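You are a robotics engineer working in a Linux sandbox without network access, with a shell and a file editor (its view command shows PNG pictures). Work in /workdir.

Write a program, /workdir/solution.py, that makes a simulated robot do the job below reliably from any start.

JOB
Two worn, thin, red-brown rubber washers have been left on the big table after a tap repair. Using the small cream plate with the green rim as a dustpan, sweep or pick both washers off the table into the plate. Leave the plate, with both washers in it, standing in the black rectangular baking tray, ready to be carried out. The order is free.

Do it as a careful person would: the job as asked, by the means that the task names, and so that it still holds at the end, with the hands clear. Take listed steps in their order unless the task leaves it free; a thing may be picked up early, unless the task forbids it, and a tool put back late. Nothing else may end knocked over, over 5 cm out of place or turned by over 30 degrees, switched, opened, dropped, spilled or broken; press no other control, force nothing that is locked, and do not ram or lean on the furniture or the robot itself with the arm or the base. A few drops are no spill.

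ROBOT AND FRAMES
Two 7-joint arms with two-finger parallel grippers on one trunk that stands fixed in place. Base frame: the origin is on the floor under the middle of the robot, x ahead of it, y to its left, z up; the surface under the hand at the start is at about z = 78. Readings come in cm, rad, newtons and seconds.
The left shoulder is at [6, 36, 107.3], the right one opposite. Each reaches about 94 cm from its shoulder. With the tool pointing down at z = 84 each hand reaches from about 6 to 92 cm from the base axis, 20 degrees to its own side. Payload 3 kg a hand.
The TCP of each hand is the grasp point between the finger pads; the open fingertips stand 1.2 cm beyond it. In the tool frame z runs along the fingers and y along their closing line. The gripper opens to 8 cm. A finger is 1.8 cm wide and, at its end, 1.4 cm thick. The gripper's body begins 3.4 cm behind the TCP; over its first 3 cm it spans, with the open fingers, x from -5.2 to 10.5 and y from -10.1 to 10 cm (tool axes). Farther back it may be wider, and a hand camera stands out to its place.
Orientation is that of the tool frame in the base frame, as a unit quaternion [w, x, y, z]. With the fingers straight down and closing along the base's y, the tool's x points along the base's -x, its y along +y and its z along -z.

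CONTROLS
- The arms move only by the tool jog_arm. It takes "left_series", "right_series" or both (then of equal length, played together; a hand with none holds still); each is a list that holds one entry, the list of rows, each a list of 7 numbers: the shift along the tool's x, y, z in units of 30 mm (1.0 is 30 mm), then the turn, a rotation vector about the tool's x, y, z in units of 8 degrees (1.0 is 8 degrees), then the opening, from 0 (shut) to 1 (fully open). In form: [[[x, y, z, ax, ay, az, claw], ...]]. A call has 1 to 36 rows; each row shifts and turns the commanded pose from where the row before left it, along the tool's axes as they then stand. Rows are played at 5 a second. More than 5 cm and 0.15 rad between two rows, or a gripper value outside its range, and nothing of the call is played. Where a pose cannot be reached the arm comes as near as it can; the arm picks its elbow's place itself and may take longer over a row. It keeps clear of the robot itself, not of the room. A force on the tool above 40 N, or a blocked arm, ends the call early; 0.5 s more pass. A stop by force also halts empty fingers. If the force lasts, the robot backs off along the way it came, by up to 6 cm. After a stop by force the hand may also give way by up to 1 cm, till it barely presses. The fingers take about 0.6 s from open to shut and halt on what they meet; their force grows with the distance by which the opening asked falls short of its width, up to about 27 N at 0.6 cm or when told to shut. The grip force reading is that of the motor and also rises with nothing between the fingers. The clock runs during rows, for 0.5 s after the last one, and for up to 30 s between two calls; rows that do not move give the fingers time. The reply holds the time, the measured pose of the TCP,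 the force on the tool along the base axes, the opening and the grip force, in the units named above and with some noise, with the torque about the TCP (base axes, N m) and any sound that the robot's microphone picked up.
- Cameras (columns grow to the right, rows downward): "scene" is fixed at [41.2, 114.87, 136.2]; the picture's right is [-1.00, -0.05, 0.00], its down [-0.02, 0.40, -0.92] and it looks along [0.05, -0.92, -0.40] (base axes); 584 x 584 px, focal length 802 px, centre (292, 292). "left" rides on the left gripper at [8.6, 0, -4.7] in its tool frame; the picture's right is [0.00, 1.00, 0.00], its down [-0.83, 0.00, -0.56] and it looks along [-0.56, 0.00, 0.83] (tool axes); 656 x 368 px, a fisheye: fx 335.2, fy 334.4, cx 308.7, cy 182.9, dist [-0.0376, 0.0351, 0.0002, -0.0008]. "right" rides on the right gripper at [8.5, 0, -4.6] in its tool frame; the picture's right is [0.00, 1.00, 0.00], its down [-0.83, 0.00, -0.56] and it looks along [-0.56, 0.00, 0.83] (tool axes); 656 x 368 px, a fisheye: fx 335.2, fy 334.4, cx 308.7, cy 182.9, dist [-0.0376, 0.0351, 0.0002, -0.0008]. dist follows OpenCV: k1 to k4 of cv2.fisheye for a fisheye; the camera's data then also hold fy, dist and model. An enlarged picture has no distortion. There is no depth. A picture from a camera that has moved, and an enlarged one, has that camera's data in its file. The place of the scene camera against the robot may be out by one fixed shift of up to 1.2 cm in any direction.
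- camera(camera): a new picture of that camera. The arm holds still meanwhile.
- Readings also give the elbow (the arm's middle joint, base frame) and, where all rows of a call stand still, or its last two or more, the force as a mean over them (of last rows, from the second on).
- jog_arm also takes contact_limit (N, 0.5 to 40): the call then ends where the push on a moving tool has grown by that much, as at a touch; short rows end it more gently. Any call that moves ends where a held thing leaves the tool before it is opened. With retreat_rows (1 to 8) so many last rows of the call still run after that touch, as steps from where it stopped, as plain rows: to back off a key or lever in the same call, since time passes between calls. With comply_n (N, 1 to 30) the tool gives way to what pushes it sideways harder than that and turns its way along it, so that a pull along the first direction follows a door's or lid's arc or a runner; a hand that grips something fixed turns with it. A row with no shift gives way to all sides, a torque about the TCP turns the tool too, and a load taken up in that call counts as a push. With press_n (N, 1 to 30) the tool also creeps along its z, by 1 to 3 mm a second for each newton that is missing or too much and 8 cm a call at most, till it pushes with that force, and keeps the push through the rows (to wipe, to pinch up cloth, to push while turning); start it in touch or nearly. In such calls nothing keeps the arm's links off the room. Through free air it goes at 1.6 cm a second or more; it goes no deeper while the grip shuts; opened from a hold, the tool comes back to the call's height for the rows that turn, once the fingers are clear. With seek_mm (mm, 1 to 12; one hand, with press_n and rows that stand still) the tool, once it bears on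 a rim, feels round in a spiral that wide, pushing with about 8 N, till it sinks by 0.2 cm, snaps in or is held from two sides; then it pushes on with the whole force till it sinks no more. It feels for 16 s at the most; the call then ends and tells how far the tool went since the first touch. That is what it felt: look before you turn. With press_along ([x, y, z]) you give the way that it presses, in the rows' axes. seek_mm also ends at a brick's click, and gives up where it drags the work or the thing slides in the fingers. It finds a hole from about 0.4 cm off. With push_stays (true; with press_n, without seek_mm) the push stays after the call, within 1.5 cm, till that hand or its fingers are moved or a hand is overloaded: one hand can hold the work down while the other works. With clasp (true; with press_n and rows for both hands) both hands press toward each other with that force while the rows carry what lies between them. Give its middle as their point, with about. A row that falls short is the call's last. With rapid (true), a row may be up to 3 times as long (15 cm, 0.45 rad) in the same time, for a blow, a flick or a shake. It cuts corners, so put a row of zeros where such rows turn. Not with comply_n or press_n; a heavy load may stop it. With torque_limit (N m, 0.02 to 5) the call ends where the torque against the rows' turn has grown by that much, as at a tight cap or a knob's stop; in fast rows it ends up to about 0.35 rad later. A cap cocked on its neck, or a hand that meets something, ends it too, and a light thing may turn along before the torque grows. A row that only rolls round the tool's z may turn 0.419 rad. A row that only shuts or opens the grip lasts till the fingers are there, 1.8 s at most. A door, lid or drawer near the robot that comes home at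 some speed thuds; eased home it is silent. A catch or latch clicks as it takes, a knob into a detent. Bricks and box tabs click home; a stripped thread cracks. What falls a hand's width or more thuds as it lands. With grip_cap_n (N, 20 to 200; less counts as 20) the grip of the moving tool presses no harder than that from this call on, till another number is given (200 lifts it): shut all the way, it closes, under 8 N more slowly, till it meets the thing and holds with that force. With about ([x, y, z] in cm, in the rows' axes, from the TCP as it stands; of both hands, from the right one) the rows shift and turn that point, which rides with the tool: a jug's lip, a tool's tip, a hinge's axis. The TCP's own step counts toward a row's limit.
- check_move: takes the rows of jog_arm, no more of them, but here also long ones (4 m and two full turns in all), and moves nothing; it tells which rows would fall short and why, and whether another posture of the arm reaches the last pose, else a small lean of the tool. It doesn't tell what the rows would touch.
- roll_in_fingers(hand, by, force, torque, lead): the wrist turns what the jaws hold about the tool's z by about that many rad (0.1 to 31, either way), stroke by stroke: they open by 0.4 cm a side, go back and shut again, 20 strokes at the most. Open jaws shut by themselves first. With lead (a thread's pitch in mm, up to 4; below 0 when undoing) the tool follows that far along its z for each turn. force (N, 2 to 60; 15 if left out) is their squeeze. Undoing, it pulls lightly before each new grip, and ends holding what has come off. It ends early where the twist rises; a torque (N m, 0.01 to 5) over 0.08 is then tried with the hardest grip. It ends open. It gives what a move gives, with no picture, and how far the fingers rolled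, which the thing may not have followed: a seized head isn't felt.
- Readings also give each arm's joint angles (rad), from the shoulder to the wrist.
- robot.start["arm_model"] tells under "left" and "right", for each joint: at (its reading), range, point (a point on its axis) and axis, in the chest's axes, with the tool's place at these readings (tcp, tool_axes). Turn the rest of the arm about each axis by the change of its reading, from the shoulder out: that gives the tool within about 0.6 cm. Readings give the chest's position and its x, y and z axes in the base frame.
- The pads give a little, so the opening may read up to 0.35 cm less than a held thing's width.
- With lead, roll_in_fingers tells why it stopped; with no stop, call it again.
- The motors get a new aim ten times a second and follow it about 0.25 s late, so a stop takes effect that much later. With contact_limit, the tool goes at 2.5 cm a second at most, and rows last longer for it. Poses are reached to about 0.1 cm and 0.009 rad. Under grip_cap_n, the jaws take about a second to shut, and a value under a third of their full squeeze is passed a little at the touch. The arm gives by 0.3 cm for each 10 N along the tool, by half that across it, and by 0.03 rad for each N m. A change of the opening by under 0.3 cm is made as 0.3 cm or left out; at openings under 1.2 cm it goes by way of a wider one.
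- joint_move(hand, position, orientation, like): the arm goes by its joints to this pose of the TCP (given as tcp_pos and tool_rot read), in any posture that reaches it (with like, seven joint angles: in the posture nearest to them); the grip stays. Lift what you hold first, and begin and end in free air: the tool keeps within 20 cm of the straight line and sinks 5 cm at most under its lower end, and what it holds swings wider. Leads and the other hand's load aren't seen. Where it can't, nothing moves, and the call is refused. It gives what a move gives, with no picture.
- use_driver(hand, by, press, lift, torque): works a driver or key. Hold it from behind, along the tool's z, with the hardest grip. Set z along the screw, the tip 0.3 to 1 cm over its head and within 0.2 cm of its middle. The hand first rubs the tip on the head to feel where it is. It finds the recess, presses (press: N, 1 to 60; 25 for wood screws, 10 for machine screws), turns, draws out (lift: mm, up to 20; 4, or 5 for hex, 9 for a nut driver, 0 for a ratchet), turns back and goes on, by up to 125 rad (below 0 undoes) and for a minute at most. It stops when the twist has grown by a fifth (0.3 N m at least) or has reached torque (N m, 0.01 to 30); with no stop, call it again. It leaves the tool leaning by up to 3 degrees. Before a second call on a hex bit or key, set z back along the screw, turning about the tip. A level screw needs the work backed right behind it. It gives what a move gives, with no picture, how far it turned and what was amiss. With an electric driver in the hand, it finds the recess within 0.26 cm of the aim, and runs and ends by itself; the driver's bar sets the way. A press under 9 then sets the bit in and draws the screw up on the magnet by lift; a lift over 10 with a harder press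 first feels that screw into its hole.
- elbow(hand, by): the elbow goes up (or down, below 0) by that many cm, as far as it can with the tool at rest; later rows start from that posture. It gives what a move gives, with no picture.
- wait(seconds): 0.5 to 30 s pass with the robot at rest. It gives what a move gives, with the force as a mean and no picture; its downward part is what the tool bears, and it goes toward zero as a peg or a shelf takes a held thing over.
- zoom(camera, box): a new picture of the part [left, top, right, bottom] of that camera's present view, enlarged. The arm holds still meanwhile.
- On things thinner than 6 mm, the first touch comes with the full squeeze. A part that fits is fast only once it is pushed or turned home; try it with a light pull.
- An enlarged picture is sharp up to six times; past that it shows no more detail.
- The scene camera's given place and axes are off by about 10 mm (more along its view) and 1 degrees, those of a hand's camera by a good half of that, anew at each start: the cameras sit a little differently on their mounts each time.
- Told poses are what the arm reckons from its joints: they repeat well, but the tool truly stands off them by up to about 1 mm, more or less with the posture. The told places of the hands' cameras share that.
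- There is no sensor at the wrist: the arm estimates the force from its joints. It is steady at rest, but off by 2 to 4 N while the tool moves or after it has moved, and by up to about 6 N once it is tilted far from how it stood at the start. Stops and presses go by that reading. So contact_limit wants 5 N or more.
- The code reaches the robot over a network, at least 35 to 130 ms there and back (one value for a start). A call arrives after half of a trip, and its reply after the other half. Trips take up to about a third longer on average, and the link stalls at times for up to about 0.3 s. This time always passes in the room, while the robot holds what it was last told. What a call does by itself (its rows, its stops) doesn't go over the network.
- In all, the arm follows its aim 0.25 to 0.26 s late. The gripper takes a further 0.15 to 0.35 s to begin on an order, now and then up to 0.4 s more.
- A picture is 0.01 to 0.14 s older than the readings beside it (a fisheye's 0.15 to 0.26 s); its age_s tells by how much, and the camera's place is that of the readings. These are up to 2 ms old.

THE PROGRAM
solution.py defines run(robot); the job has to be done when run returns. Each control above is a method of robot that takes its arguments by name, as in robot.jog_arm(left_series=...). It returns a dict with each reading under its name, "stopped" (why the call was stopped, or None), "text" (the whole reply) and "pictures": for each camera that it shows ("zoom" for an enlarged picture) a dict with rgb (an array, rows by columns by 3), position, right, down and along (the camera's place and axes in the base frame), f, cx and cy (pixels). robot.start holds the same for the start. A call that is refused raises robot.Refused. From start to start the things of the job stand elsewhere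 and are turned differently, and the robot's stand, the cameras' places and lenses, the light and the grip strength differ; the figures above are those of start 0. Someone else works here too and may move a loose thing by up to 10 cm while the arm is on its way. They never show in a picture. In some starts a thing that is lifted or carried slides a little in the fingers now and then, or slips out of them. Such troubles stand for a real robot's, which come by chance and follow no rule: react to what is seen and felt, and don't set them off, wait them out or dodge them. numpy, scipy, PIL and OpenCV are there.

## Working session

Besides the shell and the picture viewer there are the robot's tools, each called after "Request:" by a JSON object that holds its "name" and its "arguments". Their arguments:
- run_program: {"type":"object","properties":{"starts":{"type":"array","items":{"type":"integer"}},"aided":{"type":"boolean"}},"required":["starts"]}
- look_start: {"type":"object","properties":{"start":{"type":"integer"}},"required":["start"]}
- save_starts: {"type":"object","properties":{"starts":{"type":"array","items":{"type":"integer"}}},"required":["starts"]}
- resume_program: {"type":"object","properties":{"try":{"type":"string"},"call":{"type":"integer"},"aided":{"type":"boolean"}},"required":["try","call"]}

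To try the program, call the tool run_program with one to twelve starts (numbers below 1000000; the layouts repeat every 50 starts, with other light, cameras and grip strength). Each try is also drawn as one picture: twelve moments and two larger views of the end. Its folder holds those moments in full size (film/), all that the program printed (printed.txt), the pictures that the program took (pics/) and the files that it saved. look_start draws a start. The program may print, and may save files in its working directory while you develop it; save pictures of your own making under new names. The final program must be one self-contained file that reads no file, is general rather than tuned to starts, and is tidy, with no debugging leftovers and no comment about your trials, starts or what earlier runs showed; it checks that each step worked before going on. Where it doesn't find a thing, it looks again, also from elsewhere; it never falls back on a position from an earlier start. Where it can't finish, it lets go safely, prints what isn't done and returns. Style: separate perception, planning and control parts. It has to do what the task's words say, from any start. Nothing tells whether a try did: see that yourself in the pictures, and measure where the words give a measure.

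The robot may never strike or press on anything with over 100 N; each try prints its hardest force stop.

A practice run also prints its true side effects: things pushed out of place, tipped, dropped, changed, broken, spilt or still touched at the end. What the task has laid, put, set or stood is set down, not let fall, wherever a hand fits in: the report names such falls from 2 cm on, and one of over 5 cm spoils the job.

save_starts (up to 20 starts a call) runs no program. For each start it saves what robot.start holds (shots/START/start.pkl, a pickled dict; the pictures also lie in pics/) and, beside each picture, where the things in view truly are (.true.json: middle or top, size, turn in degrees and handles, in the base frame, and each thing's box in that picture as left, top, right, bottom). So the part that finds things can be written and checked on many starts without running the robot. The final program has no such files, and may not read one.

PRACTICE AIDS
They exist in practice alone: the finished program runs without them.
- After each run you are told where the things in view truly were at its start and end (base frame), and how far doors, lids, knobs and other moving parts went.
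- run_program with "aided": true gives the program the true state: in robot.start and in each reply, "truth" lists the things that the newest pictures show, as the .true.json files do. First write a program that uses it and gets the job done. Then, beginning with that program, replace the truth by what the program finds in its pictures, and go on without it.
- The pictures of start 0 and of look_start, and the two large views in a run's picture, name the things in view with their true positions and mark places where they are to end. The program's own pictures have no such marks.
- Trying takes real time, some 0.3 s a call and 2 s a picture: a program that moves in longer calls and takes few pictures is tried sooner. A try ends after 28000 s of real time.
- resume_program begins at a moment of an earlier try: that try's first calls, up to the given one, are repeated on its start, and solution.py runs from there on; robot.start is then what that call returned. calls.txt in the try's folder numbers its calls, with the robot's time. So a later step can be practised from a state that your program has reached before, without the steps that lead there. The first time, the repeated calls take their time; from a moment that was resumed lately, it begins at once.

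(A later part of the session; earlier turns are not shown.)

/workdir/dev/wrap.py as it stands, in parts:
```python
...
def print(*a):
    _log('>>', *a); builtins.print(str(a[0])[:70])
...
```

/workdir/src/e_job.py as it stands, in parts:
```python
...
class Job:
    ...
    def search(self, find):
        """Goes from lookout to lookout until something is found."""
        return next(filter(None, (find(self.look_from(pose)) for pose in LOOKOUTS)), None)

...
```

```bash
cd /workdir && cat src/d_control.py src/e_job.py
```

```text
# ---------------------------------------------------------------------------- control

class Hand:
    """Moves one hand through poses by jog rows and keeps its latest readings."""

    MAX_ROWS, ROW_CM, ROW_DEGREES = 36, 3.0, 8.0
    FREE, CAREFUL, SLOW, FEELING = (3.5, 7.0), (1.6, 3.5), (0.4, 1.5), (0.1, 1.0)   # cm and degrees a row
    TOUCH_N, BUMP_N, FIRM_N = 6.0, 12.0, 20.0

    def __init__(self, robot, side):
        self.robot, self.side = robot, side
        self.aim = Pose(np.zeros(3))
        self._read(robot.start)
        self.aim = self.pose
        self.asked_opening = min(self.opening, FULL_OPENING)

    def _read(self, reply):
        self.pose = Pose.from_reading(reply[f"{self.side}_tcp_pos"], reply[f"{self.side}_tool_rot"], self.aim.yaw)
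        self.opening = reply[f"{self.side}_opening"]
        self.wrist_bend = reply[f"{self.side}_joint angles"][5]

    def _steps(self, path, pace, ease):
        """Cuts the path into poses that lie one row apart."""
        poses = [self.aim] + list(path)
        rows = [max(shift / pace[0], turn / pace[1], 1e-6) for shift, turn in map(Pose.span, poses, poses[1:])]
        marks = np.concatenate([[0.0], np.cumsum(rows)])
        share = np.linspace(0.0, 1.0, int(np.ceil(marks[-1] * (1.5 if ease else 1.0))) + 1)[1:]
        if ease:
            share = share * share * (3.0 - 2.0 * share)
        places = np.interp(share * marks[-1], marks, np.arange(len(poses)))
        legs = np.minimum(places.astype(int), len(rows) - 1)
        return [poses[leg].blend(poses[leg + 1], place - leg) for leg, place in zip(legs, places)]

    def _series(self, steps, openings):
        rows = []
        for a, b, opening in zip([self.aim] + steps, steps, openings):
            shift = a.axes.T @ (b.pos - a.pos) / self.ROW_CM
            turn = Rotation.from_matrix(a.axes.T @ b.axes).as_rotvec(degrees=True) / self.ROW_DEGREES
            rows.append([*map(float, shift), *map(float, turn), float(opening / FULL_OPENING)])
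        return {f"{self.side}_series": [rows]}

    def _play(self, steps, openings=None, limit=None, **options):
        """Returns what kept the hand from reaching the last step, or None."""
        if limit:
            options["contact_limit"] = limit
        openings = np.full(len(steps), self.asked_opening) if openings is None else np.asarray(openings)
        for part in np.array_split(np.arange(len(steps)), -(-len(steps) // self.MAX_ROWS)):
            chunk = [steps[i] for i in part]
            reply = self.robot.jog_arm(**self._series(chunk, openings[part]), **options)
            self.aim = chunk[-1]
            self._read(reply)
            is_cut_short = reply["stopped"] and openings[part[-1]] != self.asked_opening
            self.asked_opening = min(self.opening, FULL_OPENING) if is_cut_short else openings[part[-1]]
            if reply["stopped"] or "out of reach" in reply["text"]:
                shift, turn = self.pose.span(self.aim)
                self.aim = self.pose
                if reply["stopped"] or shift > 0.5 or turn > 3.0:
                    return reply["stopped"] or "a pose is out of the arm's reach"
        return None

    def _insist(self, steps, openings=None, limit=None):
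        trouble = self._play(steps, openings, limit)
        if trouble:
            raise Setback(trouble)

    @property
    def is_holding(self):
        return self.asked_opening == 0.0 and self.opening > 0.2

    @property
    def has_lost_hold(self):
        return self.asked_opening == 0.0 and not self.is_holding

    def can_follow(self, path):
        """Asks the robot whether it reaches the whole path, cut as finely as one call allows."""
        for stride in (8.0, 14.0, 25.0, 50.0):
            steps = []
            for a, b in zip([self.aim] + path, path):
                shift, turn = a.span(b)
                count = int(max(shift, turn / 2) / stride) + 1
                steps += [a.blend(b, (i + 1) / count) for i in range(count)]
            if len(steps) <= self.MAX_ROWS:
                break
        reply = self.robot.check_move(**self._series(steps, [self.asked_opening] * len(steps)))
        return "fall short" not in reply["text"]

    def move(self, *path, pace=FREE, limit=None):
        """Follows the path; with a limit, it gives up at a push of that many newtons."""
        self._insist(self._steps(path, pace, ease=not limit), limit=limit)

    def go_to(self, pose, pace=FREE):
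        self.move(*way_round(self.aim, pose), pace=pace)

    def feel_way(self, *path):
        """Follows the path carefully; returns whether it got through without a bump."""
        return self._play(self._steps(path, self.CAREFUL, ease=False), limit=self.BUMP_N) is None

    def drag(self, shift):
        """Shifts the hand as far as it gets with the fingertips pressed on what is under them."""
        steps = self._steps([self.aim.shifted(shift)], self.SLOW, ease=False)
        self._play(steps, limit=self.FIRM_N, press_n=self.TOUCH_N)
        self.aim = replace(self.aim, pos=self.pose.pos)

    def move_while_opening(self, stages, limit=None):
        """Goes through (pose, opening) stages with the arm and the fingers in step."""
        shares = np.linspace(0.0, 1.0, 7)[1:]
        legs = list(zip([(self.aim, self.opening)] + stages, stages))
        self._insist([a.blend(b, share) for (a, _), (b, _) in legs for share in shares],
                     [a + share * (b - a) for (_, a), (_, b) in legs for share in shares], limit)

    def set_opening(self, opening):
        if opening != self.asked_opening:
            self._insist([self.aim], [opening])
            self.settle()

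    def feel_down(self, expected, beyond=0.7):
        """Sinks until it touches; returns by how much that was above the expected pose, or None without a touch."""
        for height, pace in ((0.7, self.SLOW), (-beyond, self.FEELING)):
            self.settle()
            if self._play(self._steps([expected.shifted(height * UP)], pace, ease=False), limit=self.TOUCH_N):
                return self.pose.pos[2] - expected.pos[2]
        return None

    def settle(self):
        self._read(self.robot.wait(seconds=0.5))

    def picture(self):
        """A picture taken at rest. Later rows count from the measured place, so small errors do not add up."""
        self.settle()
        self.aim = replace(self.aim, pos=self.pose.pos)
        return self.robot.camera(camera=self.side)["pictures"][self.side]

    def bend_wrist(self):
        """Lowers the elbow if the wrist is nearly straight, for there the arm presses hard and feels badly."""
        if self.wrist_bend < 0.35:
            self._read(self.robot.elbow(hand=self.side, by=-6.0))

# -------------------------------------------------------------------------------- job

PARKED = Pose(np.array([28.0, -42.0, 116.0]))
LOOKOUTS = [Pose(np.array([50.0, 8.0, 120.0]), lean=-20.0), Pose(np.array([42.0, 40.0, 120.0]), lean=-20.0),
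            Pose(np.array([40.0, 0.0, 118.0]), yaw=-45.0, lean=-15.0), Pose(np.array([50.0, 25.0, 122.0])),
            Pose(np.array([36.0, 45.0, 118.0]), yaw=40.0, lean=-15.0)]
TRAVEL_Z = TABLE_Z + 15.0
ROUNDS, LOOKS = 16, 5
CARRY_LEG = 4.0                         # how far the plate is carried between two looks
MOST_DROOP, MOST_MISMATCH = 3.5, 12.0   # the plate still clears the tray's wall; the tray has not moved


class Job:
    def __init__(self, robot):
        self.robot = robot
        self.hand, self.idle_hand = Hand(robot, "left"), Hand(robot, "right")
        self.scene = Scene()
        self.mount, self.cloth = None, None
        self.most_mismatch = MOST_MISMATCH

    # Looking.

    def look(self):
        picture = self.hand.picture()
        if self.cloth is None:
            self.cloth = cloth_shade(picture)
        mount = np.zeros(6) if self.mount is None else self.mount
        return View(picture, self.hand.pose, self.hand.opening, mount, self.cloth)

    def look_from(self, pose):
        self.travel(pose, FULL_OPENING)
        return self.look()

    def search(self, find):
        """Goes from lookout to lookout until something is found."""
        return next(filter(None, (find(self.look_from(pose)) for pose in LOOKOUTS)), None)

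    def calibrate(self):
        """Measures how the camera sits on its mount, from three sides of the plate."""
        plates, views = [self.search(find_plate)], []
        for turn, height in ((40.0, 24.0), (-20.0, 21.0), (-80.0, 20.0)):
            if plates[-1] is not None:
                views.append(self.look_from(view_pose(plates[-1].xy, height, turn)))
                plates.append(find_plate(views[-1]))
        if plates[-1] is None:
            raise Setback("the plate is not to be seen")
        mount, plate, misfit = fit_mount(views, plates[1:])
        if misfit > 0.07 or np.linalg.norm(mount[:3]) > 2.5 or np.linalg.norm(mount[3:]) > 3.0:
            raise Setback("the views of the plate do not agree")
        self.mount, self.scene.plate = mount, Plate(plate.xy, TABLE_Z)

    def tray_from_above(self, guess):
        for turn in (0.0, -40.0) if guess else ():
            view = self.look_from(view_pose(guess.xy, 36.0, turn))
            guess = guess_tray(view) or guess
            tray, share = fit_tray(view, guess)
            if share > 0.6:
                return tray
        return None

    def inspect_tray(self):
        tray = self.tray_from_above(self.scene.tray) or self.search(lambda view: self.tray_from_above(guess_tray(view)))
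        if tray is None:
            raise Setback("the tray is not to be seen")
        self.scene.tray = tray

    def survey(self):
        """Finds the tray, the washers and whatever else stands on the table."""
        scene = self.scene
        views = [self.look_from(pose) for pose in LOOKOUTS[:2]]
        scene.tray = guess_tray(views[1]) or guess_tray(views[0])
        self.inspect_tray()
        scene.surroundings = find_surroundings(views, scene.tray, scene.plate)
        for view in views[::-1]:
            self.note_washers(view)

    def note_plate(self, view, level=True):
        """Updates the plate's place; returns how far that is from the last one, or None if it is not seen."""
        scene = self.scene
        plate = fit_plate(view, scene.plate, level) or find_plate(view, level)
        if plate is None:
            return None
        shift = plate.xy - scene.plate.xy
        scene.washers = [replace(washer, xy=washer.xy + shift) if scene.is_on_plate(washer) else washer
                         for washer in scene.washers]
        scene.plate = Plate(plate.xy, scene.ground_at(plate.xy)) if plate.is_level else plate
        return float(np.linalg.norm(shift))

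    def note_washers(self, view, centre=WORK_MIDDLE, half=WORK_HALF):
        """Notes and returns the washers in this part of the view; they replace the known ones near them."""
        scene, found = self.scene, []
        for washer in find_washers(view, TABLE_Z + TRAY_FLOOR, centre, half):
            washer = settled(view, washer, scene)
            if scene.surroundings.room_around(washer.xy) > -2.0:
                found.append(washer)
        scene.washers = [old for old in scene.washers if all(distance(old.xy, new.xy) > 2.0 for new in found)] + found
        return found

    def inspect_plate(self):
        """Sees how the plate stands and what lies in it."""
        scene = self.scene
        for turn in (0.0, -30.0, 30.0, -60.0):
            view = self.look_from(view_pose(scene.plate.xy, 24.0, turn))
            shift = self.note_plate(view, level=False)
            if shift is None:
                self.search(lambda other: self.note_plate(other, level=False) is not None)
            elif shift < 4.0:
                scene.washers = [old for old in scene.washers if distance(old.xy, scene.plate.xy) > PLATE_RADIUS]
                self.note_washers(view, scene.plate.xy, PLATE_RADIUS)
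                return
        raise Setback("the plate is not to be seen")

    # Moving.

    def travel(self, pose, opening):
        """Takes the empty hand to the pose, over the low things."""
        hand = self.hand
        shift, turn = hand.aim.with_z(0.0).span(pose.with_z(0.0))
        is_far = shift > 2.0 or turn > 25.0
        if is_far and hand.aim.pos[2] < TRAVEL_Z:
            hand.move(hand.aim.with_z(TRAVEL_Z), pace=hand.CAREFUL)
        hand.set_opening(opening)
        if is_far and pose.pos[2] < TRAVEL_Z:
            hand.go_to(pose.with_z(TRAVEL_Z))
        hand.go_to(pose, pace=hand.FREE if pose.pos[2] >= TRAVEL_Z else hand.CAREFUL)
        hand.bend_wrist()

    # The washers.

    def next_washer(self):
        """The loose washer that is easiest to take, if the fingers fit round one."""
        scene = self.scene
        if not scene.loose_washers:
            self.search(lambda view: self.note_washers(view) and scene.loose_washers)
        rated = cheapest(scene.loose_washers, lambda washer: plan_washer_grasp(scene, washer)[0], 1)
        return next((washer for cost, washer in rated if cost < TOO_COSTLY), None)

    def reach_for_washer(self, washer):
        """Brings the open fingers over the washer; returns the grasp."""
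        scene, height = self.scene, 12.0
        for _ in range(LOOKS):
            grasp = plan_washer_grasp(scene, washer)[1]
            self.travel(grasp.shifted(height * UP), WASHER_OPENING)
            scene.washers.remove(washer)
            found = [other for other in self.note_washers(self.look(), washer.xy, 12.0) if not scene.is_in_plate(other)]
            if not found:
                raise Setback("the washer is not where it was")
            expected, washer = washer.xy, min(found, key=lambda other: distance(other.xy, washer.xy))
            if height == LOOK_HEIGHT and distance(washer.xy, expected) < 0.7:
                scene.washers.remove(washer)
                return grasp.shifted(at_height(washer.xy - expected, 0.0))
            height = LOOK_HEIGHT
        raise Setback("the washer does not stay in one place")

    def lay_washer_down(self, pose):
        hand = self.hand
        if hand.feel_down(pose, beyond=-0.25) is not None:
            hand.move(hand.aim.shifted(0.2 * UP), pace=hand.SLOW)
        hand.set_opening(RELEASE_OPENING)

    def fetch_washer(self, washer, hold):
        """Picks the washer into the plate, to a place that leaves room for this hold."""
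        hand, scene = self.hand, self.scene
        grasp = self.reach_for_washer(washer)
        hand.move(grasp.shifted(LOOK_HEIGHT * UP), pace=hand.SLOW)
        is_on_rim = scene.is_on_plate(washer)
        rise = hand.feel_down(grasp, beyond=0.25 if is_on_rim else 0.7)
        if rise is not None and rise > 0.6:
            raise Setback("the fingers meet something beside the washer")
        if is_on_rim:   # It curves up on both sides, so the fingers get lower close to the washer.
            hand.set_opening(RELEASE_OPENING)
            hand.feel_down(grasp, beyond=0.25)
        hand.set_opening(0.0)
        if not 1.6 < hand.opening < 2.7:
            raise Setback("the fingers missed the washer")
        carry_z = TABLE_Z + CARRY_HEIGHT + FINGERTIP
        hand.move(hand.aim.with_z(carry_z), pace=hand.CAREFUL)
        for _ in range(LOOKS):
            cost, drop = plan_washer_drop(scene, hold)
            if cost > TOO_COSTLY:
                break
            hand.go_to(drop.with_z(carry_z), pace=hand.CAREFUL)
            hand.bend_wrist()
            shift = self.note_plate(self.look())
            if shift is None:
                break
            if shift < 0.5:
                return self.lay_washer_down(drop)
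        hand.go_to(grasp.with_z(carry_z), pace=hand.CAREFUL)
        raise Setback("the plate is not where it was")

    # The plate.

    def reach_for_plate(self):
        """Brings the open fingers over the plate's lip; returns the whole move."""
        hand, scene = self.hand, self.scene
        for _ in range(LOOKS):
            moves = plan_plate_moves(scene)
            move = next((move for move in moves[:3] + moves[3::6] if hand.can_follow(move.outline(hand.aim))), None)
            if move is None:
                raise Setback("the arm cannot bring the plate to the tray")
            self.travel(move.pickup.straddle().shifted(LOOK_HEIGHT * UP), HOOK_OPENING)
            shift = self.note_plate(self.look())
            if shift is None:
                raise Setback("the plate is not where it was")
            if shift < 0.8:
                return replace(move, pickup=replace(move.pickup, plate=scene.plate))
        raise Setback("the plate does not stay in one place")

    def hook_plate(self, hold):
        """Brings one finger's pad under the plate's lip and shuts the fingers."""
        hand = self.hand
        hand.move(hold.straddle().shifted(LOOK_HEIGHT * UP), pace=hand.SLOW)
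        rise = hand.feel_down(hold.straddle())
        if rise is None or abs(rise) > 0.3:
            self.scene.missed_hooks.append(hold.outward)
            raise Setback("the finger finds no flat ground beside the plate")
        hold = hold.on_ground(hold.plate.base + rise)
        try:
            hand.move(*hold.slide_in(), pace=hand.SLOW)
            hand.move_while_opening(hold.close_in())
            hand.set_opening(0.0)
            if not 1.8 < hand.opening < 2.9:
                raise Setback("the finger did not get under the plate's lip")
        except Setback:
            self.scene.missed_hooks.append(hold.outward)
            hand.move_while_opening(hold.unhook()[-2:])
            raise

    def carry_plate(self, move):
        """Carries the plate leg by leg over the tray; to a refuge instead, if it slides or the tray has moved."""
        hand, scene = self.hand, self.scene
        shares = np.linspace(0.0, 1.0, int(distance(move.pickup.plate.xy, move.landing.plate.xy) / CARRY_LEG) + 2)
        for share, hold in zip(shares, move.way(shares)):
            is_through = hand.feel_way(hold.aloft())
            view = self.look()
            if not hand.is_holding:
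                raise Setback("the plate slipped out of the fingers")
            hang = droop(view, hold.plate_aloft(), hand.pose.pos)
            if not is_through:
                trouble, refuge = "the plate is held up on its way", plan_refuge(scene, move, share - shares[1])
            elif hang > MOST_DROOP:
                trouble, refuge = "the plate has slid in the fingers", plan_refuge(scene, move, share)
            elif tray_mismatch(view, scene.tray, hold.plate_aloft().swung(hand.pose.pos, hang)) > self.most_mismatch:
                trouble, refuge = "the tray seems to have moved", 0.0
                self.most_mismatch *= 2.0   # A sheen on the tray looks alike and must not stop the job for good.
            else:
                continue
            hand.feel_way(*(hold.aloft() for hold in move.way(np.linspace(share, refuge, 6)[1:])))
            raise Setback(trouble)

    def put_plate_down(self, hold):
        """Rolls the plate down and unhooks it; higher up, if the hand meets something on the way."""
        hand = self.hand
        for lift in (0.0, 1.2, TRAY_HEIGHT):
            if hand.has_lost_hold:
                break
            raised = hold.on_ground(hold.plate.base + lift)
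            with suppress(Setback):
                if hand.is_holding:
                    hand.move(*raised.roll_down(), pace=hand.SLOW, limit=hand.FIRM_N)
                *stages, last = raised.unhook()
                to_come = [(pose, opening) for pose, opening in stages if opening > hand.asked_opening]
                hand.move_while_opening(to_come + [last], hand.FIRM_N)
                break
        hand.set_opening(HOOK_OPENING)
        hand.settle()
        hand.move(hand.aim.shifted(4.0 * UP), pace=hand.SLOW)

    def move_plate(self):
        hand, scene = self.hand, self.scene
        move = self.reach_for_plate()
        self.hook_plate(move.pickup)
        move = replace(move, pickup=move.pickup.pushed())
        scene.washers = [washer for washer in scene.washers if not scene.is_on_plate(washer)]
        try:
            hand.move(*move.pickup.roll_up(), pace=hand.SLOW)
            if hand.opening > 1.2:
                scene.missed_hooks.append(move.pickup.outward)
                raise Setback("the plate does not sit deep in the fingers")
            self.carry_plate(move)
        finally:
            hold = move.pickup.taken_along(hand.pose, scene)
            scene.plate = hold.plate
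            self.put_plate_down(hold)

    def drag_plate(self):
        """Draws a perched plate onto flat ground with the fingertips in its well."""
        hand = self.hand
        pose, shift = plan_drag(self.scene)
        self.travel(pose.shifted(LOOK_HEIGHT * UP), 0.0)
        if hand.feel_down(pose) is None:
            raise Setback("the plate is not where it was")
        hand.drag(shift)
        hand.move(hand.aim.shifted(4.0 * UP - 0.8 * shift / np.linalg.norm(shift)), pace=hand.SLOW)
        self.scene.plate = Plate(self.scene.plate.xy + shift[:2], TABLE_Z)

    # The whole.

    def recover(self):
        """Lays down a washer that the hand still holds and takes the hand up and clear."""
        hand = self.hand
        with suppress(Setback, self.robot.Refused):
            if hand.is_holding:
                self.lay_washer_down(hand.aim.with_z(TABLE_Z + FINGERTIP))
            hand.move(hand.aim.with_z(max(hand.aim.pos[2], TRAVEL_Z)), pace=hand.CAREFUL)

    def take_stock(self):
        if self.mount is None:
            self.calibrate()
        if self.scene.surroundings is None:
            self.survey()
        else:
            self.inspect_tray()
        self.inspect_plate()

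    def do_next_part(self):
        scene = self.scene
        if scene.plate_is_perched:
            return self.drag_plate()
        if scene.washers_missing > 0:
            hold = plan_plate_moves(scene)[0].pickup
            if plan_washer_drop(scene, hold)[0] < TOO_COSTLY and (washer := self.next_washer()):
                return self.fetch_washer(washer, hold)
        if scene.plate_in_tray:
            raise Setback("no washer is within the fingers' grasp")
        return self.move_plate()

    def run(self):
        with suppress(Setback, self.robot.Refused):
            self.idle_hand.move(self.idle_hand.aim.shifted([-8.0, 0.0, 3.0]), PARKED)
        for rounds_left in range(ROUNDS, -1, -1):
            try:
                self.take_stock()
                if not self.scene.shortfalls():
                    print("Done: the plate stands in the tray with both washers in it.")
                    return
                if rounds_left:
                    self.do_next_part()
            except (Setback, self.robot.Refused) as setback:
                print(f"Setback: {setback}.")
                self.recover()
        print(f"Not done: {'; '.join(self.scene.shortfalls() or ['the last look at the plate and the tray failed'])}.")


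def run(robot):
    Job(robot).run()
```

```bash
cd /workdir && head -30 runs/032_start47/log.txt | cut -c1-260; cat build.sh; cat dev/hack_touch.py; cat dev/hack_near.py; ls dev
```

```text
r33 lean0 s25 pace0.1 q6 0.56 rise -0.05 stopped in row 9 (left hand): the force on the tool changed by as much as was asked; 
r33 lean0 s25 pace0.05 q6 0.56 rise -0.04 stopped in row 15 (left hand): the force on the tool changed by as much as was asked;
r33 lean0 s25 pace0.03 q6 0.56 rise -0.05 stopped in row 25 (left hand): the force on the tool changed by as much as was asked;
r33 lean0 s25 pace0.1 q6 0.56 rise -0.04 stopped in row 9 (left hand): the force on the tool changed by as much as was asked; 
r33 lean0 s25 pace0.05 q6 0.56 rise -0.02 stopped in row 15 (left hand): the force on the tool passed its limit at 40 N (the re
r33 lean0 s25 pace0.03 q6 0.56 rise -0.05 stopped in row 23 (left hand): the force on the tool changed by as much as was asked;
r30 lean0 s22 pace0.1 q6 0.49 rise -0.03 stopped in row 8 (left hand): the force on the tool changed by as much as was asked; 
r30 lean0 s22 pace0.05 q6 0.49 rise -0.02 stopped in row 15 (left hand): the force on the tool changed by as much as was asked;
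r30 lean0 s22 pace0.03 q6 0.49 rise -0.05 stopped in row 22 (left hand): the force on the tool changed by as much as was asked;
r30 lean0 s22 pace0.1 q6 0.49 rise -0.04 stopped in row 9 (left hand): the force on the tool changed by as much as was asked; 
r30 lean0 s22 pace0.05 q6 0.49 rise -0.03 stopped in row 15 (left hand): the force on the tool changed by as much as was asked;
r30 lean0 s22 pace0.03 q6 0.49 rise -0.03 stopped in row 21 (left hand): the force on the tool changed by as much as was asked;
r28 lean-12 s24 pace0.1 q6 0.61 rise -0.04 stopped in row 10 (left hand): the force on the tool changed by as much as was asked;
r28 lean-12 s24 pace0.05 q6 0.61 rise -0.06 stopped in row 13 (left hand): the force on the tool changed by as much as was asked;
r28 lean-12 s24 pace0.03 q6 0.60 rise -0.04 stopped in row 27 (left hand): the force on the tool changed by as much as was asked;
r28 lean-12 s24 pace0.1 q6 0.60 rise -0.05 stopped in row 10 (left hand): the force on the tool changed by as much as was asked;
r28 lean-12 s24 pace0.05 q6 0.60 rise -0.03 stopped in row 18 (left hand): the force on the tool changed by as much as was asked;
r28 lean-12 s24 pace0.03 q6 0.60 rise -0.03 stopped in row 24 (left hand): the force on the tool changed by as much as was asked;
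r26 lean-12 s22 pace0.1 q6 0.56 rise -0.01 stopped in row 10 (left hand): the force on the tool changed by as much as was asked;
r26 lean-12 s22 pace0.05 q6 0.55 rise -0.05 stopped in row 15 (left hand): the force on the tool changed by as much as was asked;
r26 lean-12 s22 pace0.03 q6 0.55 rise -0.02 stopped in row 22 (left hand): the force on the tool changed by as much as was asked;
r26 lean-12 s22 pace0.1 q6 0.55 rise -0.04 stopped in row 10 (left hand): the force on the tool changed by as much as was asked;
r26 lean-12 s22 pace0.05 q6 0.55 rise -0.02 stopped in row 14 (left hand): the force on the tool changed by as much as was asked;
r26 lean-12 s22 pace0.03 q6 0.53 rise -0.02 stopped in row 23 (left hand): the force on the tool changed by as much as was asked;
r26 lean-20 s25 pace0.1 q6 0.70 rise -0.03 stopped in row 9 (left hand): the force on the tool changed by as much as was asked; 
r26 lean-20 s25 pace0.05 q6 0.70 rise -0.01 stopped in row 14 (left hand): the force on the tool changed by as much as was asked;
r26 lean-20 s25 pace0.03 q6 0.69 rise -0.03 stopped in row 23 (left hand): the force on the tool changed by as much as was asked;
r26 lean-20 s25 pace0.1 q6 0.69 rise -0.04 stopped in row 9 (left hand): the force on the tool changed by as much as was asked; 
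r26 lean-20 s25 pace0.05 q6 0.69 rise -0.02 stopped in row 15 (left hand): the force on the tool changed by as much as was asked;
r26 lean-20 s25 pace0.03 q6 0.69 rise -0.02 stopped in row 24 (left hand): the force on the tool changed by as much as was asked;
cd /workdir; cat src/a_head.py src/b_perception.py src/c_plan.py src/d_control.py src/e_job.py > solution.py
[ "$1" = dev ] && cat dev/wrap.py >> solution.py
[ -n "$2" ] && cat dev/hack_$2.py >> solution.py
python -c "import solution" 2>&1 | tail -3; rm -f log.txt

# ---- experiment: touching the table with a folded arm
def run(robot):
    job = Job(robot); hand = job.hand
    job.idle_hand.move(job.idle_hand.aim.shifted([-8.0, 0.0, 3.0]), PARKED)
    hand.move(Pose(np.array([45.0, 30.0, 102.0]))); hand.set_opening(4.2)
    for r, lean in ((33, 0), (30, 0), (28, -12), (26, -12), (26, -20), (23, -20), (21, -20)):
        spot = at_height(SHOULDER[:2] + r * heading(-12.0), TABLE_Z)
        g = next(p for p in reaching_poses(spot, (12, 20)) if p.lean == lean and abs(p.yaw + 12 + 30) < 1)
        try: job.travel(g.shifted(3.2 * UP), 4.2)
        except Setback as s: _log(r, lean, s); continue
        for pace in (0.1, 0.05, 0.03, 0.1, 0.05, 0.03):
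            hand.move(g.shifted(0.6 * UP), pace=hand.SLOW); hand.settle()
            t = hand._play(hand._steps([g.shifted(-0.45 * UP)], (pace, 1), False), limit=6.0)
            _log(f"r{r} lean{lean} s{stretch(g):.0f} pace{pace} q6 {hand.wrist_bend:.2f} rise {hand.pose.pos[2] - g.pos[2]:.2f}", (t or '')[:85])
        hand.move(g.shifted(3.2 * UP), pace=hand.SLOW)

# ---- hack: the first washer is laid down very near the shoulder
_n = dict(n=0)
_fw = Job.fetch_washer
def _fw2(self, washer, hold):
    if _n['n']: return _fw(self, washer, hold)
    _n['n'] = 1
    hand, scene = self.hand, self.scene
    rng = np.random.default_rng(int(self.robot.start['left_tcp_pos'][0] * 100))
    for _ in range(500):
        d = rng.uniform(20.5, 26); xy = SHOULDER[:2] + d * heading(rng.uniform(-30, 20))
        if scene.tray.room_around(xy) < -4.5 and distance(xy, scene.plate.xy) > 13 and scene.surroundings.room_around(xy) > 3 and all(distance(xy, w.xy) > 4 for w in scene.washers): break
    grasp = self.reach_for_washer(washer)
    hand.move(grasp.shifted(LOOK_HEIGHT * UP), pace=hand.SLOW); hand.feel_down(grasp); hand.set_opening(0.0)
    hand.move(hand.aim.with_z(82.75), pace=hand.CAREFUL)
    drop = plan_washer_grasp(scene, Washer(xy, TABLE_Z))[1]
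    print(f"hack near d={d:.1f} lean={drop.lean}")
    hand.go_to(drop.with_z(82.75), pace=hand.CAREFUL); self.lay_washer_down(drop.shifted(0.3 * UP))
Job.fetch_washer = _fw2
aided_job.py
brief.py
close.py
data.py
e1.py
e2.py
e3.py
e4.py
e5.py
e6.py
e7.py
e8.py
ed.py
ev.py
evb.py
evp.py
evs.py
evt.py
f.sh
final_candidate_1.py
hack_blind.py
hack_lean.py
hack_map.py
hack_near.py
hack_rim.py
hack_slip.py
hack_touch.py
hack_tray.py
hooks.py
joint.py
lay.py
lib0.py
lib1.py
m1.png
m2.png
mc.py
mont.py
old_sol.py
pl.py
rig.py
show.py
t.png
t1.py
t2.py
t3.py
t4.py
t5.py
t6.py
t7.py
t8.py
tile.py
unh.py
wrap.py
x1.py
```

```bash
cd /workdir && ls runs/032_start47 runs/031_start47; cat dev/wrap.py; grep -n "passed its limit" -r runs/031_start47/log.txt runs/031_start121/log.txt runs/032_start47/*.txt | cut -c1-500
```

```text
runs/031_start47:
calls.txt
film
film.png
log.pkl
log.txt
pics
printed.txt
solution.py

runs/032_start47:
calls.txt
film
film.png
log.txt
pics
printed.txt
solution.py


# ---- dev wrapper
import pickle, builtins, traceback, time
_f = open('log.txt', 'w')
def _log(*a): builtins.print(*a, file=_f, flush=True)
def print(*a):
    _log('>>', *a); builtins.print(str(a[0])[:70])
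class _Spy:
    def __init__(self, robot):
        self._r, self.start, self.Refused = robot, robot.start, robot.Refused
        self.t, self.pics, self.n, self.last, self.said = {}, [], 0, robot.start, {}
        self.take(robot.start)
    def take(self, reply):
        seen = {}
        for t in reply.get('truth', []):
            if 'size' in t: seen.setdefault(t['name'], []).append(t)
        for k, v in seen.items():
            if k == 'tap washer' and len(v) < 2 and k in self.t and len(self.t[k]) == 2:
                old = self.t[k]; i = int(np.argmin([np.linalg.norm(np.subtract(o['centre'], v[0]['centre'])) for o in old])); old[i] = v[0]
            else: self.t[k] = v
    def line(self):
        out = []
        for k in ('small plate', 'baking tray', 'tap washer', 'cork', 'empty carboy'):
            s = ' '.join(f"{k.split()[-1]}({t['centre'][0]},{t['centre'][1]},{t['centre'][2]})/{t['tilt']}" for t in self.t.get(k, []))
            if s != self.said.get(k): out.append(s); self.said[k] = s
        return ' '.join(out)
    def __getattr__(self, name):
        fn = getattr(self._r, name)
        def call(**k):
            self.n += 1
            r = fn(**k); self.take(r)
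            who = [f.name for f in traceback.extract_stack()[:-1] if not f.name.startswith('_') and f.name not in ('run', 'step', 'call', '<module>', 'main', '<lambda>')][-3:]
            if 'left_tcp_pos' in r: self.last = r
            note = (r.get('stopped') or '')[:90] + ''.join(' | ' + l[:110] for l in r['text'].split('\n') if 'reach' in l or 'short' in l or l.startswith('sound') or 'heard' in l)
            ch = self.line()
            if name != 'wait' or ch or note:
                L = self.last
                _log(f"{self.n} {'/'.join(who)} t{L['time']:.0f} p{np.round(L['left_tcp_pos'], 1).tolist()} w{L['left_opening']} F{np.round(L['left_contact_force']).astype(int).tolist()} q{np.round(L['left_joint angles'][3:], 1).tolist()} {ch} {'!! ' + note if note else ''}")
            return r
        return call
def _wrap(spy):
    look = Job.look
    def logged(self):
        view = look(self)
        pic = dict(self._pic); pic['rgb'] = cv2.imencode('.png', pic['rgb'])[1]
        p = self.hand.pose
        spy.pics.append(dict(tag=[f.name for f in traceback.extract_stack()[:-1] if f.name not in ('look_from', 'search', '<lambda>')][-1], n=spy.n, pic=pic, truth=pickle.loads(pickle.dumps(spy.t)), pose=(p.pos, p.yaw, p.tilt, p.lean), opening=self.hand.opening, mount=self.mount))
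        return view
    Job.look = logged
    picture = Hand.picture
    def keep(self):
        Job._pic = picture(self); return Job._pic
    Hand.picture = keep
def run(robot):
    spy = _Spy(robot); _wrap(spy)
    try: Job(spy).run()
    except Exception:
        _log(traceback.format_exc()); builtins.print('CRASH', traceback.format_exc()[-200:])
    finally: pickle.dump(spy.pics, open('log.pkl', 'wb'))
runs/031_start47/log.txt:51:77 do_next_part/fetch_washer/feel_down t127 p[31.8, 40.9, 79.4] w4.14 F[2, 1, 1] q[3.0, -0.6, 0.4, 0.4]  !! stopped in row 10 (left hand): the force on the tool passed its limit at 54 N (the reading
runs/031_start121/log.txt:27:41 do_next_part/fetch_washer/feel_down t68 p[31.2, 24.1, 79.4] w4.22 F[0, -1, 3] q[2.9, -0.3, 0.3, -0.0]  !! stopped in row 9 (left hand): the force on the tool passed its limit at 40 N (the readings
runs/032_start47/log.txt:5:r33 lean0 s25 pace0.05 q6 0.56 rise -0.02 stopped in row 15 (left hand): the force on the tool passed its limit at 40 N (the re
```

```bash
cd /workdir && sed -n 40,56p runs/031_start47/log.txt | cut -c1-220; echo; sed -n 18,30p runs/031_start121/log.txt | cut -c1-220; grep -l "passed its limit" runs/*/log.txt | head -40
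```

```text
60 look/keep/picture t103 p[36.9, 52.8, 114.1] w7.96 F[1, 2, 1] q[2.4, -0.7, 1.6, 0.7]  
61 travel/go_to/move t107 p[28.1, 16.8, 102.0] w7.96 F[3, 1, 2] q[2.9, -0.6, 1.2, 0.5]  
63 look/keep/picture t108 p[28.1, 16.9, 102.0] w7.96 F[3, 1, 2] q[2.9, -0.6, 1.2, 0.5]  
64 reach_for_washer/travel/set_opening t110 p[28.1, 16.9, 102.0] w4.14 F[3, 1, 2] q[2.9, -0.6, 1.2, 0.5]  
66 travel/go_to/move t114 p[31.5, 40.9, 93.0] w4.14 F[1, 0, 2] q[2.9, -0.9, 1.3, 0.4]  
67 travel/go_to/move t115 p[31.5, 40.9, 91.3] w4.14 F[0, 1, 2] q[2.9, -0.9, 1.2, 0.4]  
69 look/keep/picture t116 p[31.5, 40.9, 91.4] w4.14 F[-1, 0, 2] q[2.9, -0.9, 1.2, 0.4]  
70 travel/go_to/move t119 p[31.8, 40.9, 82.7] w4.14 F[0, 0, 1] q[3.0, -0.8, 0.6, 0.5]  
72 look/keep/picture t120 p[31.8, 40.9, 82.7] w4.14 F[0, 0, 1] q[3.0, -0.8, 0.6, 0.5]  
73 do_next_part/fetch_washer/move t121 p[31.9, 41.0, 82.6] w4.14 F[1, 0, 2] q[3.0, -0.8, 0.6, 0.5]  
75 do_next_part/fetch_washer/feel_down t124 p[31.8, 41.0, 80.1] w4.14 F[0, 0, 2] q[3.0, -0.6, 0.4, 0.4]  
77 do_next_part/fetch_washer/feel_down t127 p[31.8, 40.9, 79.4] w4.14 F[2, 1, 1] q[3.0, -0.6, 0.4, 0.4]  !! stopped in row 10 (left hand): the force on the tool passed its limit at 54 N (the reading
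78 do_next_part/fetch_washer/set_opening t129 p[31.8, 40.9, 79.4] w2.22 F[1, 1, 1] q[3.0, -0.6, 0.4, 0.4] washer(32.0,40.9,78.2)/0 washer(33.9,10.5,78.6)/0 
79 fetch_washer/set_opening/settle t130 p[31.8, 41.0, 79.4] w2.22 F[1, 1, 1] q[3.0, -0.6, 0.4, 0.4] washer(32.0,41.0,78.2)/0 washer(33.9,10.5,78.6)/0 
80 do_next_part/fetch_washer/move t131 p[31.8, 41.0, 82.7] w2.22 F[1, 1, 1] q[3.0, -0.6, 0.6, 0.4] washer(32.0,41.0,81.5)/0 washer(33.9,10.5,78.6)/0 
81 fetch_washer/go_to/move t137 p[31.3, 12.9, 82.8] w2.22 F[0, 1, 1] q[2.9, 0.1, 0.2, 0.1] washer(31.7,12.6,81.6)/12 washer(33.9,10.5,78.6)/0 
82 do_next_part/fetch_washer/bend_wrist t140 p[31.2, 13.0, 82.7] w2.22 F[1, 1, 2] q[2.8, 1.2, 0.6, -0.6] washer(31.5,12.7,81.6)/12 washer(33.9,10.5,78.6)/0 

27 look/keep/picture t49 p[43.7, 10.0, 102.0] w7.99 F[0, 0, 2] q[2.4, 0.1, 0.9, -0.1]  
28 reach_for_washer/travel/set_opening t51 p[43.7, 10.0, 102.0] w4.22 F[0, 0, 2] q[2.4, 0.1, 0.9, -0.1]  
30 travel/go_to/move t55 p[30.9, 24.2, 93.0] w4.22 F[1, 0, 0] q[2.9, 0.2, 0.9, -0.4]  
31 travel/go_to/move t56 p[30.9, 24.1, 91.4] w4.22 F[1, -1, 2] q[3.0, 0.2, 0.9, -0.4]  
33 look/keep/picture t57 p[31.0, 24.1, 91.4] w4.22 F[1, -1, 2] q[3.0, 0.2, 0.8, -0.4]  
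34 travel/go_to/move t60 p[31.2, 24.0, 82.6] w4.22 F[0, 0, 2] q[3.0, -0.0, 0.5, -0.2]  
36 look/keep/picture t61 p[31.2, 24.0, 82.6] w4.22 F[0, 0, 2] q[3.0, -0.0, 0.5, -0.2]  
37 do_next_part/fetch_washer/move t62 p[31.2, 24.0, 82.6] w4.22 F[0, 0, 2] q[3.0, -0.0, 0.5, -0.2]  
39 do_next_part/fetch_washer/feel_down t65 p[31.2, 24.1, 80.1] w4.22 F[-1, 0, 1] q[3.0, -0.2, 0.4, -0.1]  
41 do_next_part/fetch_washer/feel_down t68 p[31.2, 24.1, 79.4] w4.22 F[0, -1, 3] q[2.9, -0.3, 0.3, -0.0]  !! stopped in row 9 (left hand): the force on the tool passed its limit at 40 N (the readings
42 do_next_part/fetch_washer/set_opening t70 p[31.2, 24.1, 79.4] w2.22 F[0, -1, 2] q[2.9, -0.3, 0.3, -0.0] washer(34.5,39.5,78.1)/0 washer(31.3,23.9,78.2)/2 
44 do_next_part/fetch_washer/move t72 p[31.2, 24.1, 82.8] w2.22 F[1, -1, 1] q[3.0, 0.0, 0.5, -0.2] washer(34.5,39.5,78.1)/0 washer(31.3,23.9,81.6)/2 
45 fetch_washer/go_to/move t79 p[51.2, 4.9, 82.8] w2.22 F[0, 0, 1] q[2.2, -0.4, 0.5, -0.3] washer(34.5,39.5,78.1)/0 washer(51.3,4.3,81.6)/13 
runs/011_start3/log.txt
runs/014_start5/log.txt
runs/015_start24/log.txt
runs/015_start8/log.txt
runs/016_start24/log.txt
runs/018_start2/log.txt
runs/019_start18/log.txt
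runs/031_start121/log.txt
runs/031_start47/log.txt
runs/032_start47/log.txt
```

```bash
cd /workdir && grep -h "passed its limit" runs/01*/log.txt | cut -c1-230; python - <<'E'
import re,glob,collections
rows=[]
for f in glob.glob('runs/0[123]*/log.txt'):
    for l in open(f):
        if 'feel_down' in l and 'stopped' in l:
            m=re.search(r'q\[([^\]]*)\]',l)
            if m:
                q=[float(x) for x in m.group(1).split(',')]
                rows.append((q[0],q[2],'passed its limit' in l))
import numpy as np
r=np.array(rows)
print(len(r))
for q6 in np.unique(np.round(r[:,1],1)):
    s=r[np.round(r[:,1],1)==q6]
    print(q6,len(s),int(s[:,2].sum()), 'folded',int((s[:,0]>=2.7).sum()), int(s[s[:,0]>=2.7][:,2].sum()))
E
```

```text
   !!right['stopped in row 11 (right hand): the force on the tool passed its limit at 52 N (the readings are from after the stop) (hand on the other arm); the commanded pose is now the measured one']
   !!right['stopped in row 5 (right hand): the force on the tool passed its limit at 40 N (the readings are from after the stop); the commanded pose is now the measured one']
   !!left['stopped in row 4 (left hand): the force on the tool passed its limit at 46 N (the readings are from after the stop) (hand on the other arm); the commanded pose is now the measured one']
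81 fetch_washer/set_opening t134 p[41.8, -13.2, 79.7] w3.25 F[0, -1, 0] q[2.0, -0.3, 0.6, -0.4] washer(41.8,-12.9,78.6)/0 washer(41.4,-16.4,78.6)/0 !! stopped in row 1 (left hand): the force on the tool passed its limit at 40 N (t
>> Setback: stopped in row 1 (left hand): the force on the tool passed its limit at 40 N (the readings are from after the stop); the commanded pose is now the measured one.
72 fetch_washer/feel_down t110 p[37.0, 42.5, 79.2] w4.2 F[1, -2, 0] q[2.9, -0.8, 0.1, 0.4]  !! stopped in row 10 (left hand): the force on the tool passed its limit at 40 N (the reading
108 move_plate/take_plate/move_while_opening t164 p[36.5, 25.2, 79.7] w5.52 F[1, -2, -2] q[2.9, -0.1, 0.2, -0.4] plate(32.5,20.5,79.2)/1 washer(30.2,21.6,78.7)/1 washer(32.5,18.7,78.7)/1 !! stopped in row 7 (left hand): the force 
>> Setback: stopped in row 7 (left hand): the force on the tool passed its limit at 47 N (the readings are from after the stop); the commanded pose is now the measured one.
131 move_plate/take_plate/move_while_opening t198 p[35.8, 23.9, 79.5] w5.36 F[-1, 1, 9] q[2.9, -0.1, 0.1, -0.3] plate(31.5,19.3,79.2)/0 washer(29.1,20.3,78.7)/0 washer(31.3,17.3,78.7)/0 !! stopped in row 7 (left hand): the force o
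>> Setback: stopped in row 7 (left hand): the force on the tool passed its limit at 40 N (the readings are from after the stop); the commanded pose is now the measured one.
132 recover/move t199 p[36.0, 23.5, 79.7] w4.8 F[0, -2, 0] q[2.9, -0.0, 0.2, -0.4] plate(31.5,19.0,79.3)/1 washer(29.2,20.1,78.7)/1 washer(31.2,17.0,78.7)/1 !! stopped in row 3 (left hand): the force on the tool passed its limit a
<run_path>.Setback: stopped in row 7 (left hand): the force on the tool passed its limit at 40 N (the readings are from after the stop); the commanded pose is now the measured one
<run_path>.Setback: stopped in row 3 (left hand): the force on the tool passed its limit at 69 N (the readings are from after the stop); the commanded pose is now the measured one
138 move_plate/put_plate_down/move t214 p[75.3, 3.2, 87.7] w0.41 F[0, 1, 3] q[1.6, -0.8, 0.2, -0.3] plate(79.5,-5.3,85.9)/50 washer(82.0,-4.4,82.0)/50 washer(82.5,-6.6,82.6)/50 !! stopped in row 6 (left hand): the force on the too
stopped in row 11 (left hand): the force on the tool passed its limit at 41 N (the readings are from after the stop); the commanded pose is now the measured one
169 fetch_washer/lay_washer_down/feel_down t286 p[54.1, -20.5, 79.8] w2.23 F[0, 2, 4] q[1.3, -0.3, 0.9, -0.0] washer(53.9,-20.3,78.7)/1 washer(52.3,-17.8,78.6)/0 !! stopped in row 12 (left hand): the force on the tool passed its l
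96 fetch_washer/lay_washer_down/feel_down t163 p[46.8, -18.4, 79.8] w2.24 F[-2, 3, 3] q[1.6, -0.5, 0.8, -0.6] washer(46.9,-18.2,78.7)/1 washer(47.0,-22.1,78.7)/0 !! stopped in row 14 (left hand): the force on the tool passed its l
424
0.1 5 1 folded 5 1
0.2 6 0 folded 6 0
0.3 14 1 folded 3 1
0.4 32 1 folded 3 1
0.5 81 0 folded 3 0
0.6 126 0 folded 12 0
0.7 56 0 folded 3 0
0.8 55 1 folded 0 0
0.9 26 1 folded 0 0
1.0 15 0 folded 1 0
1.1 6 0 folded 1 0
1.3 1 0 folded 0 0
1.4 1 0 folded 0 0
```

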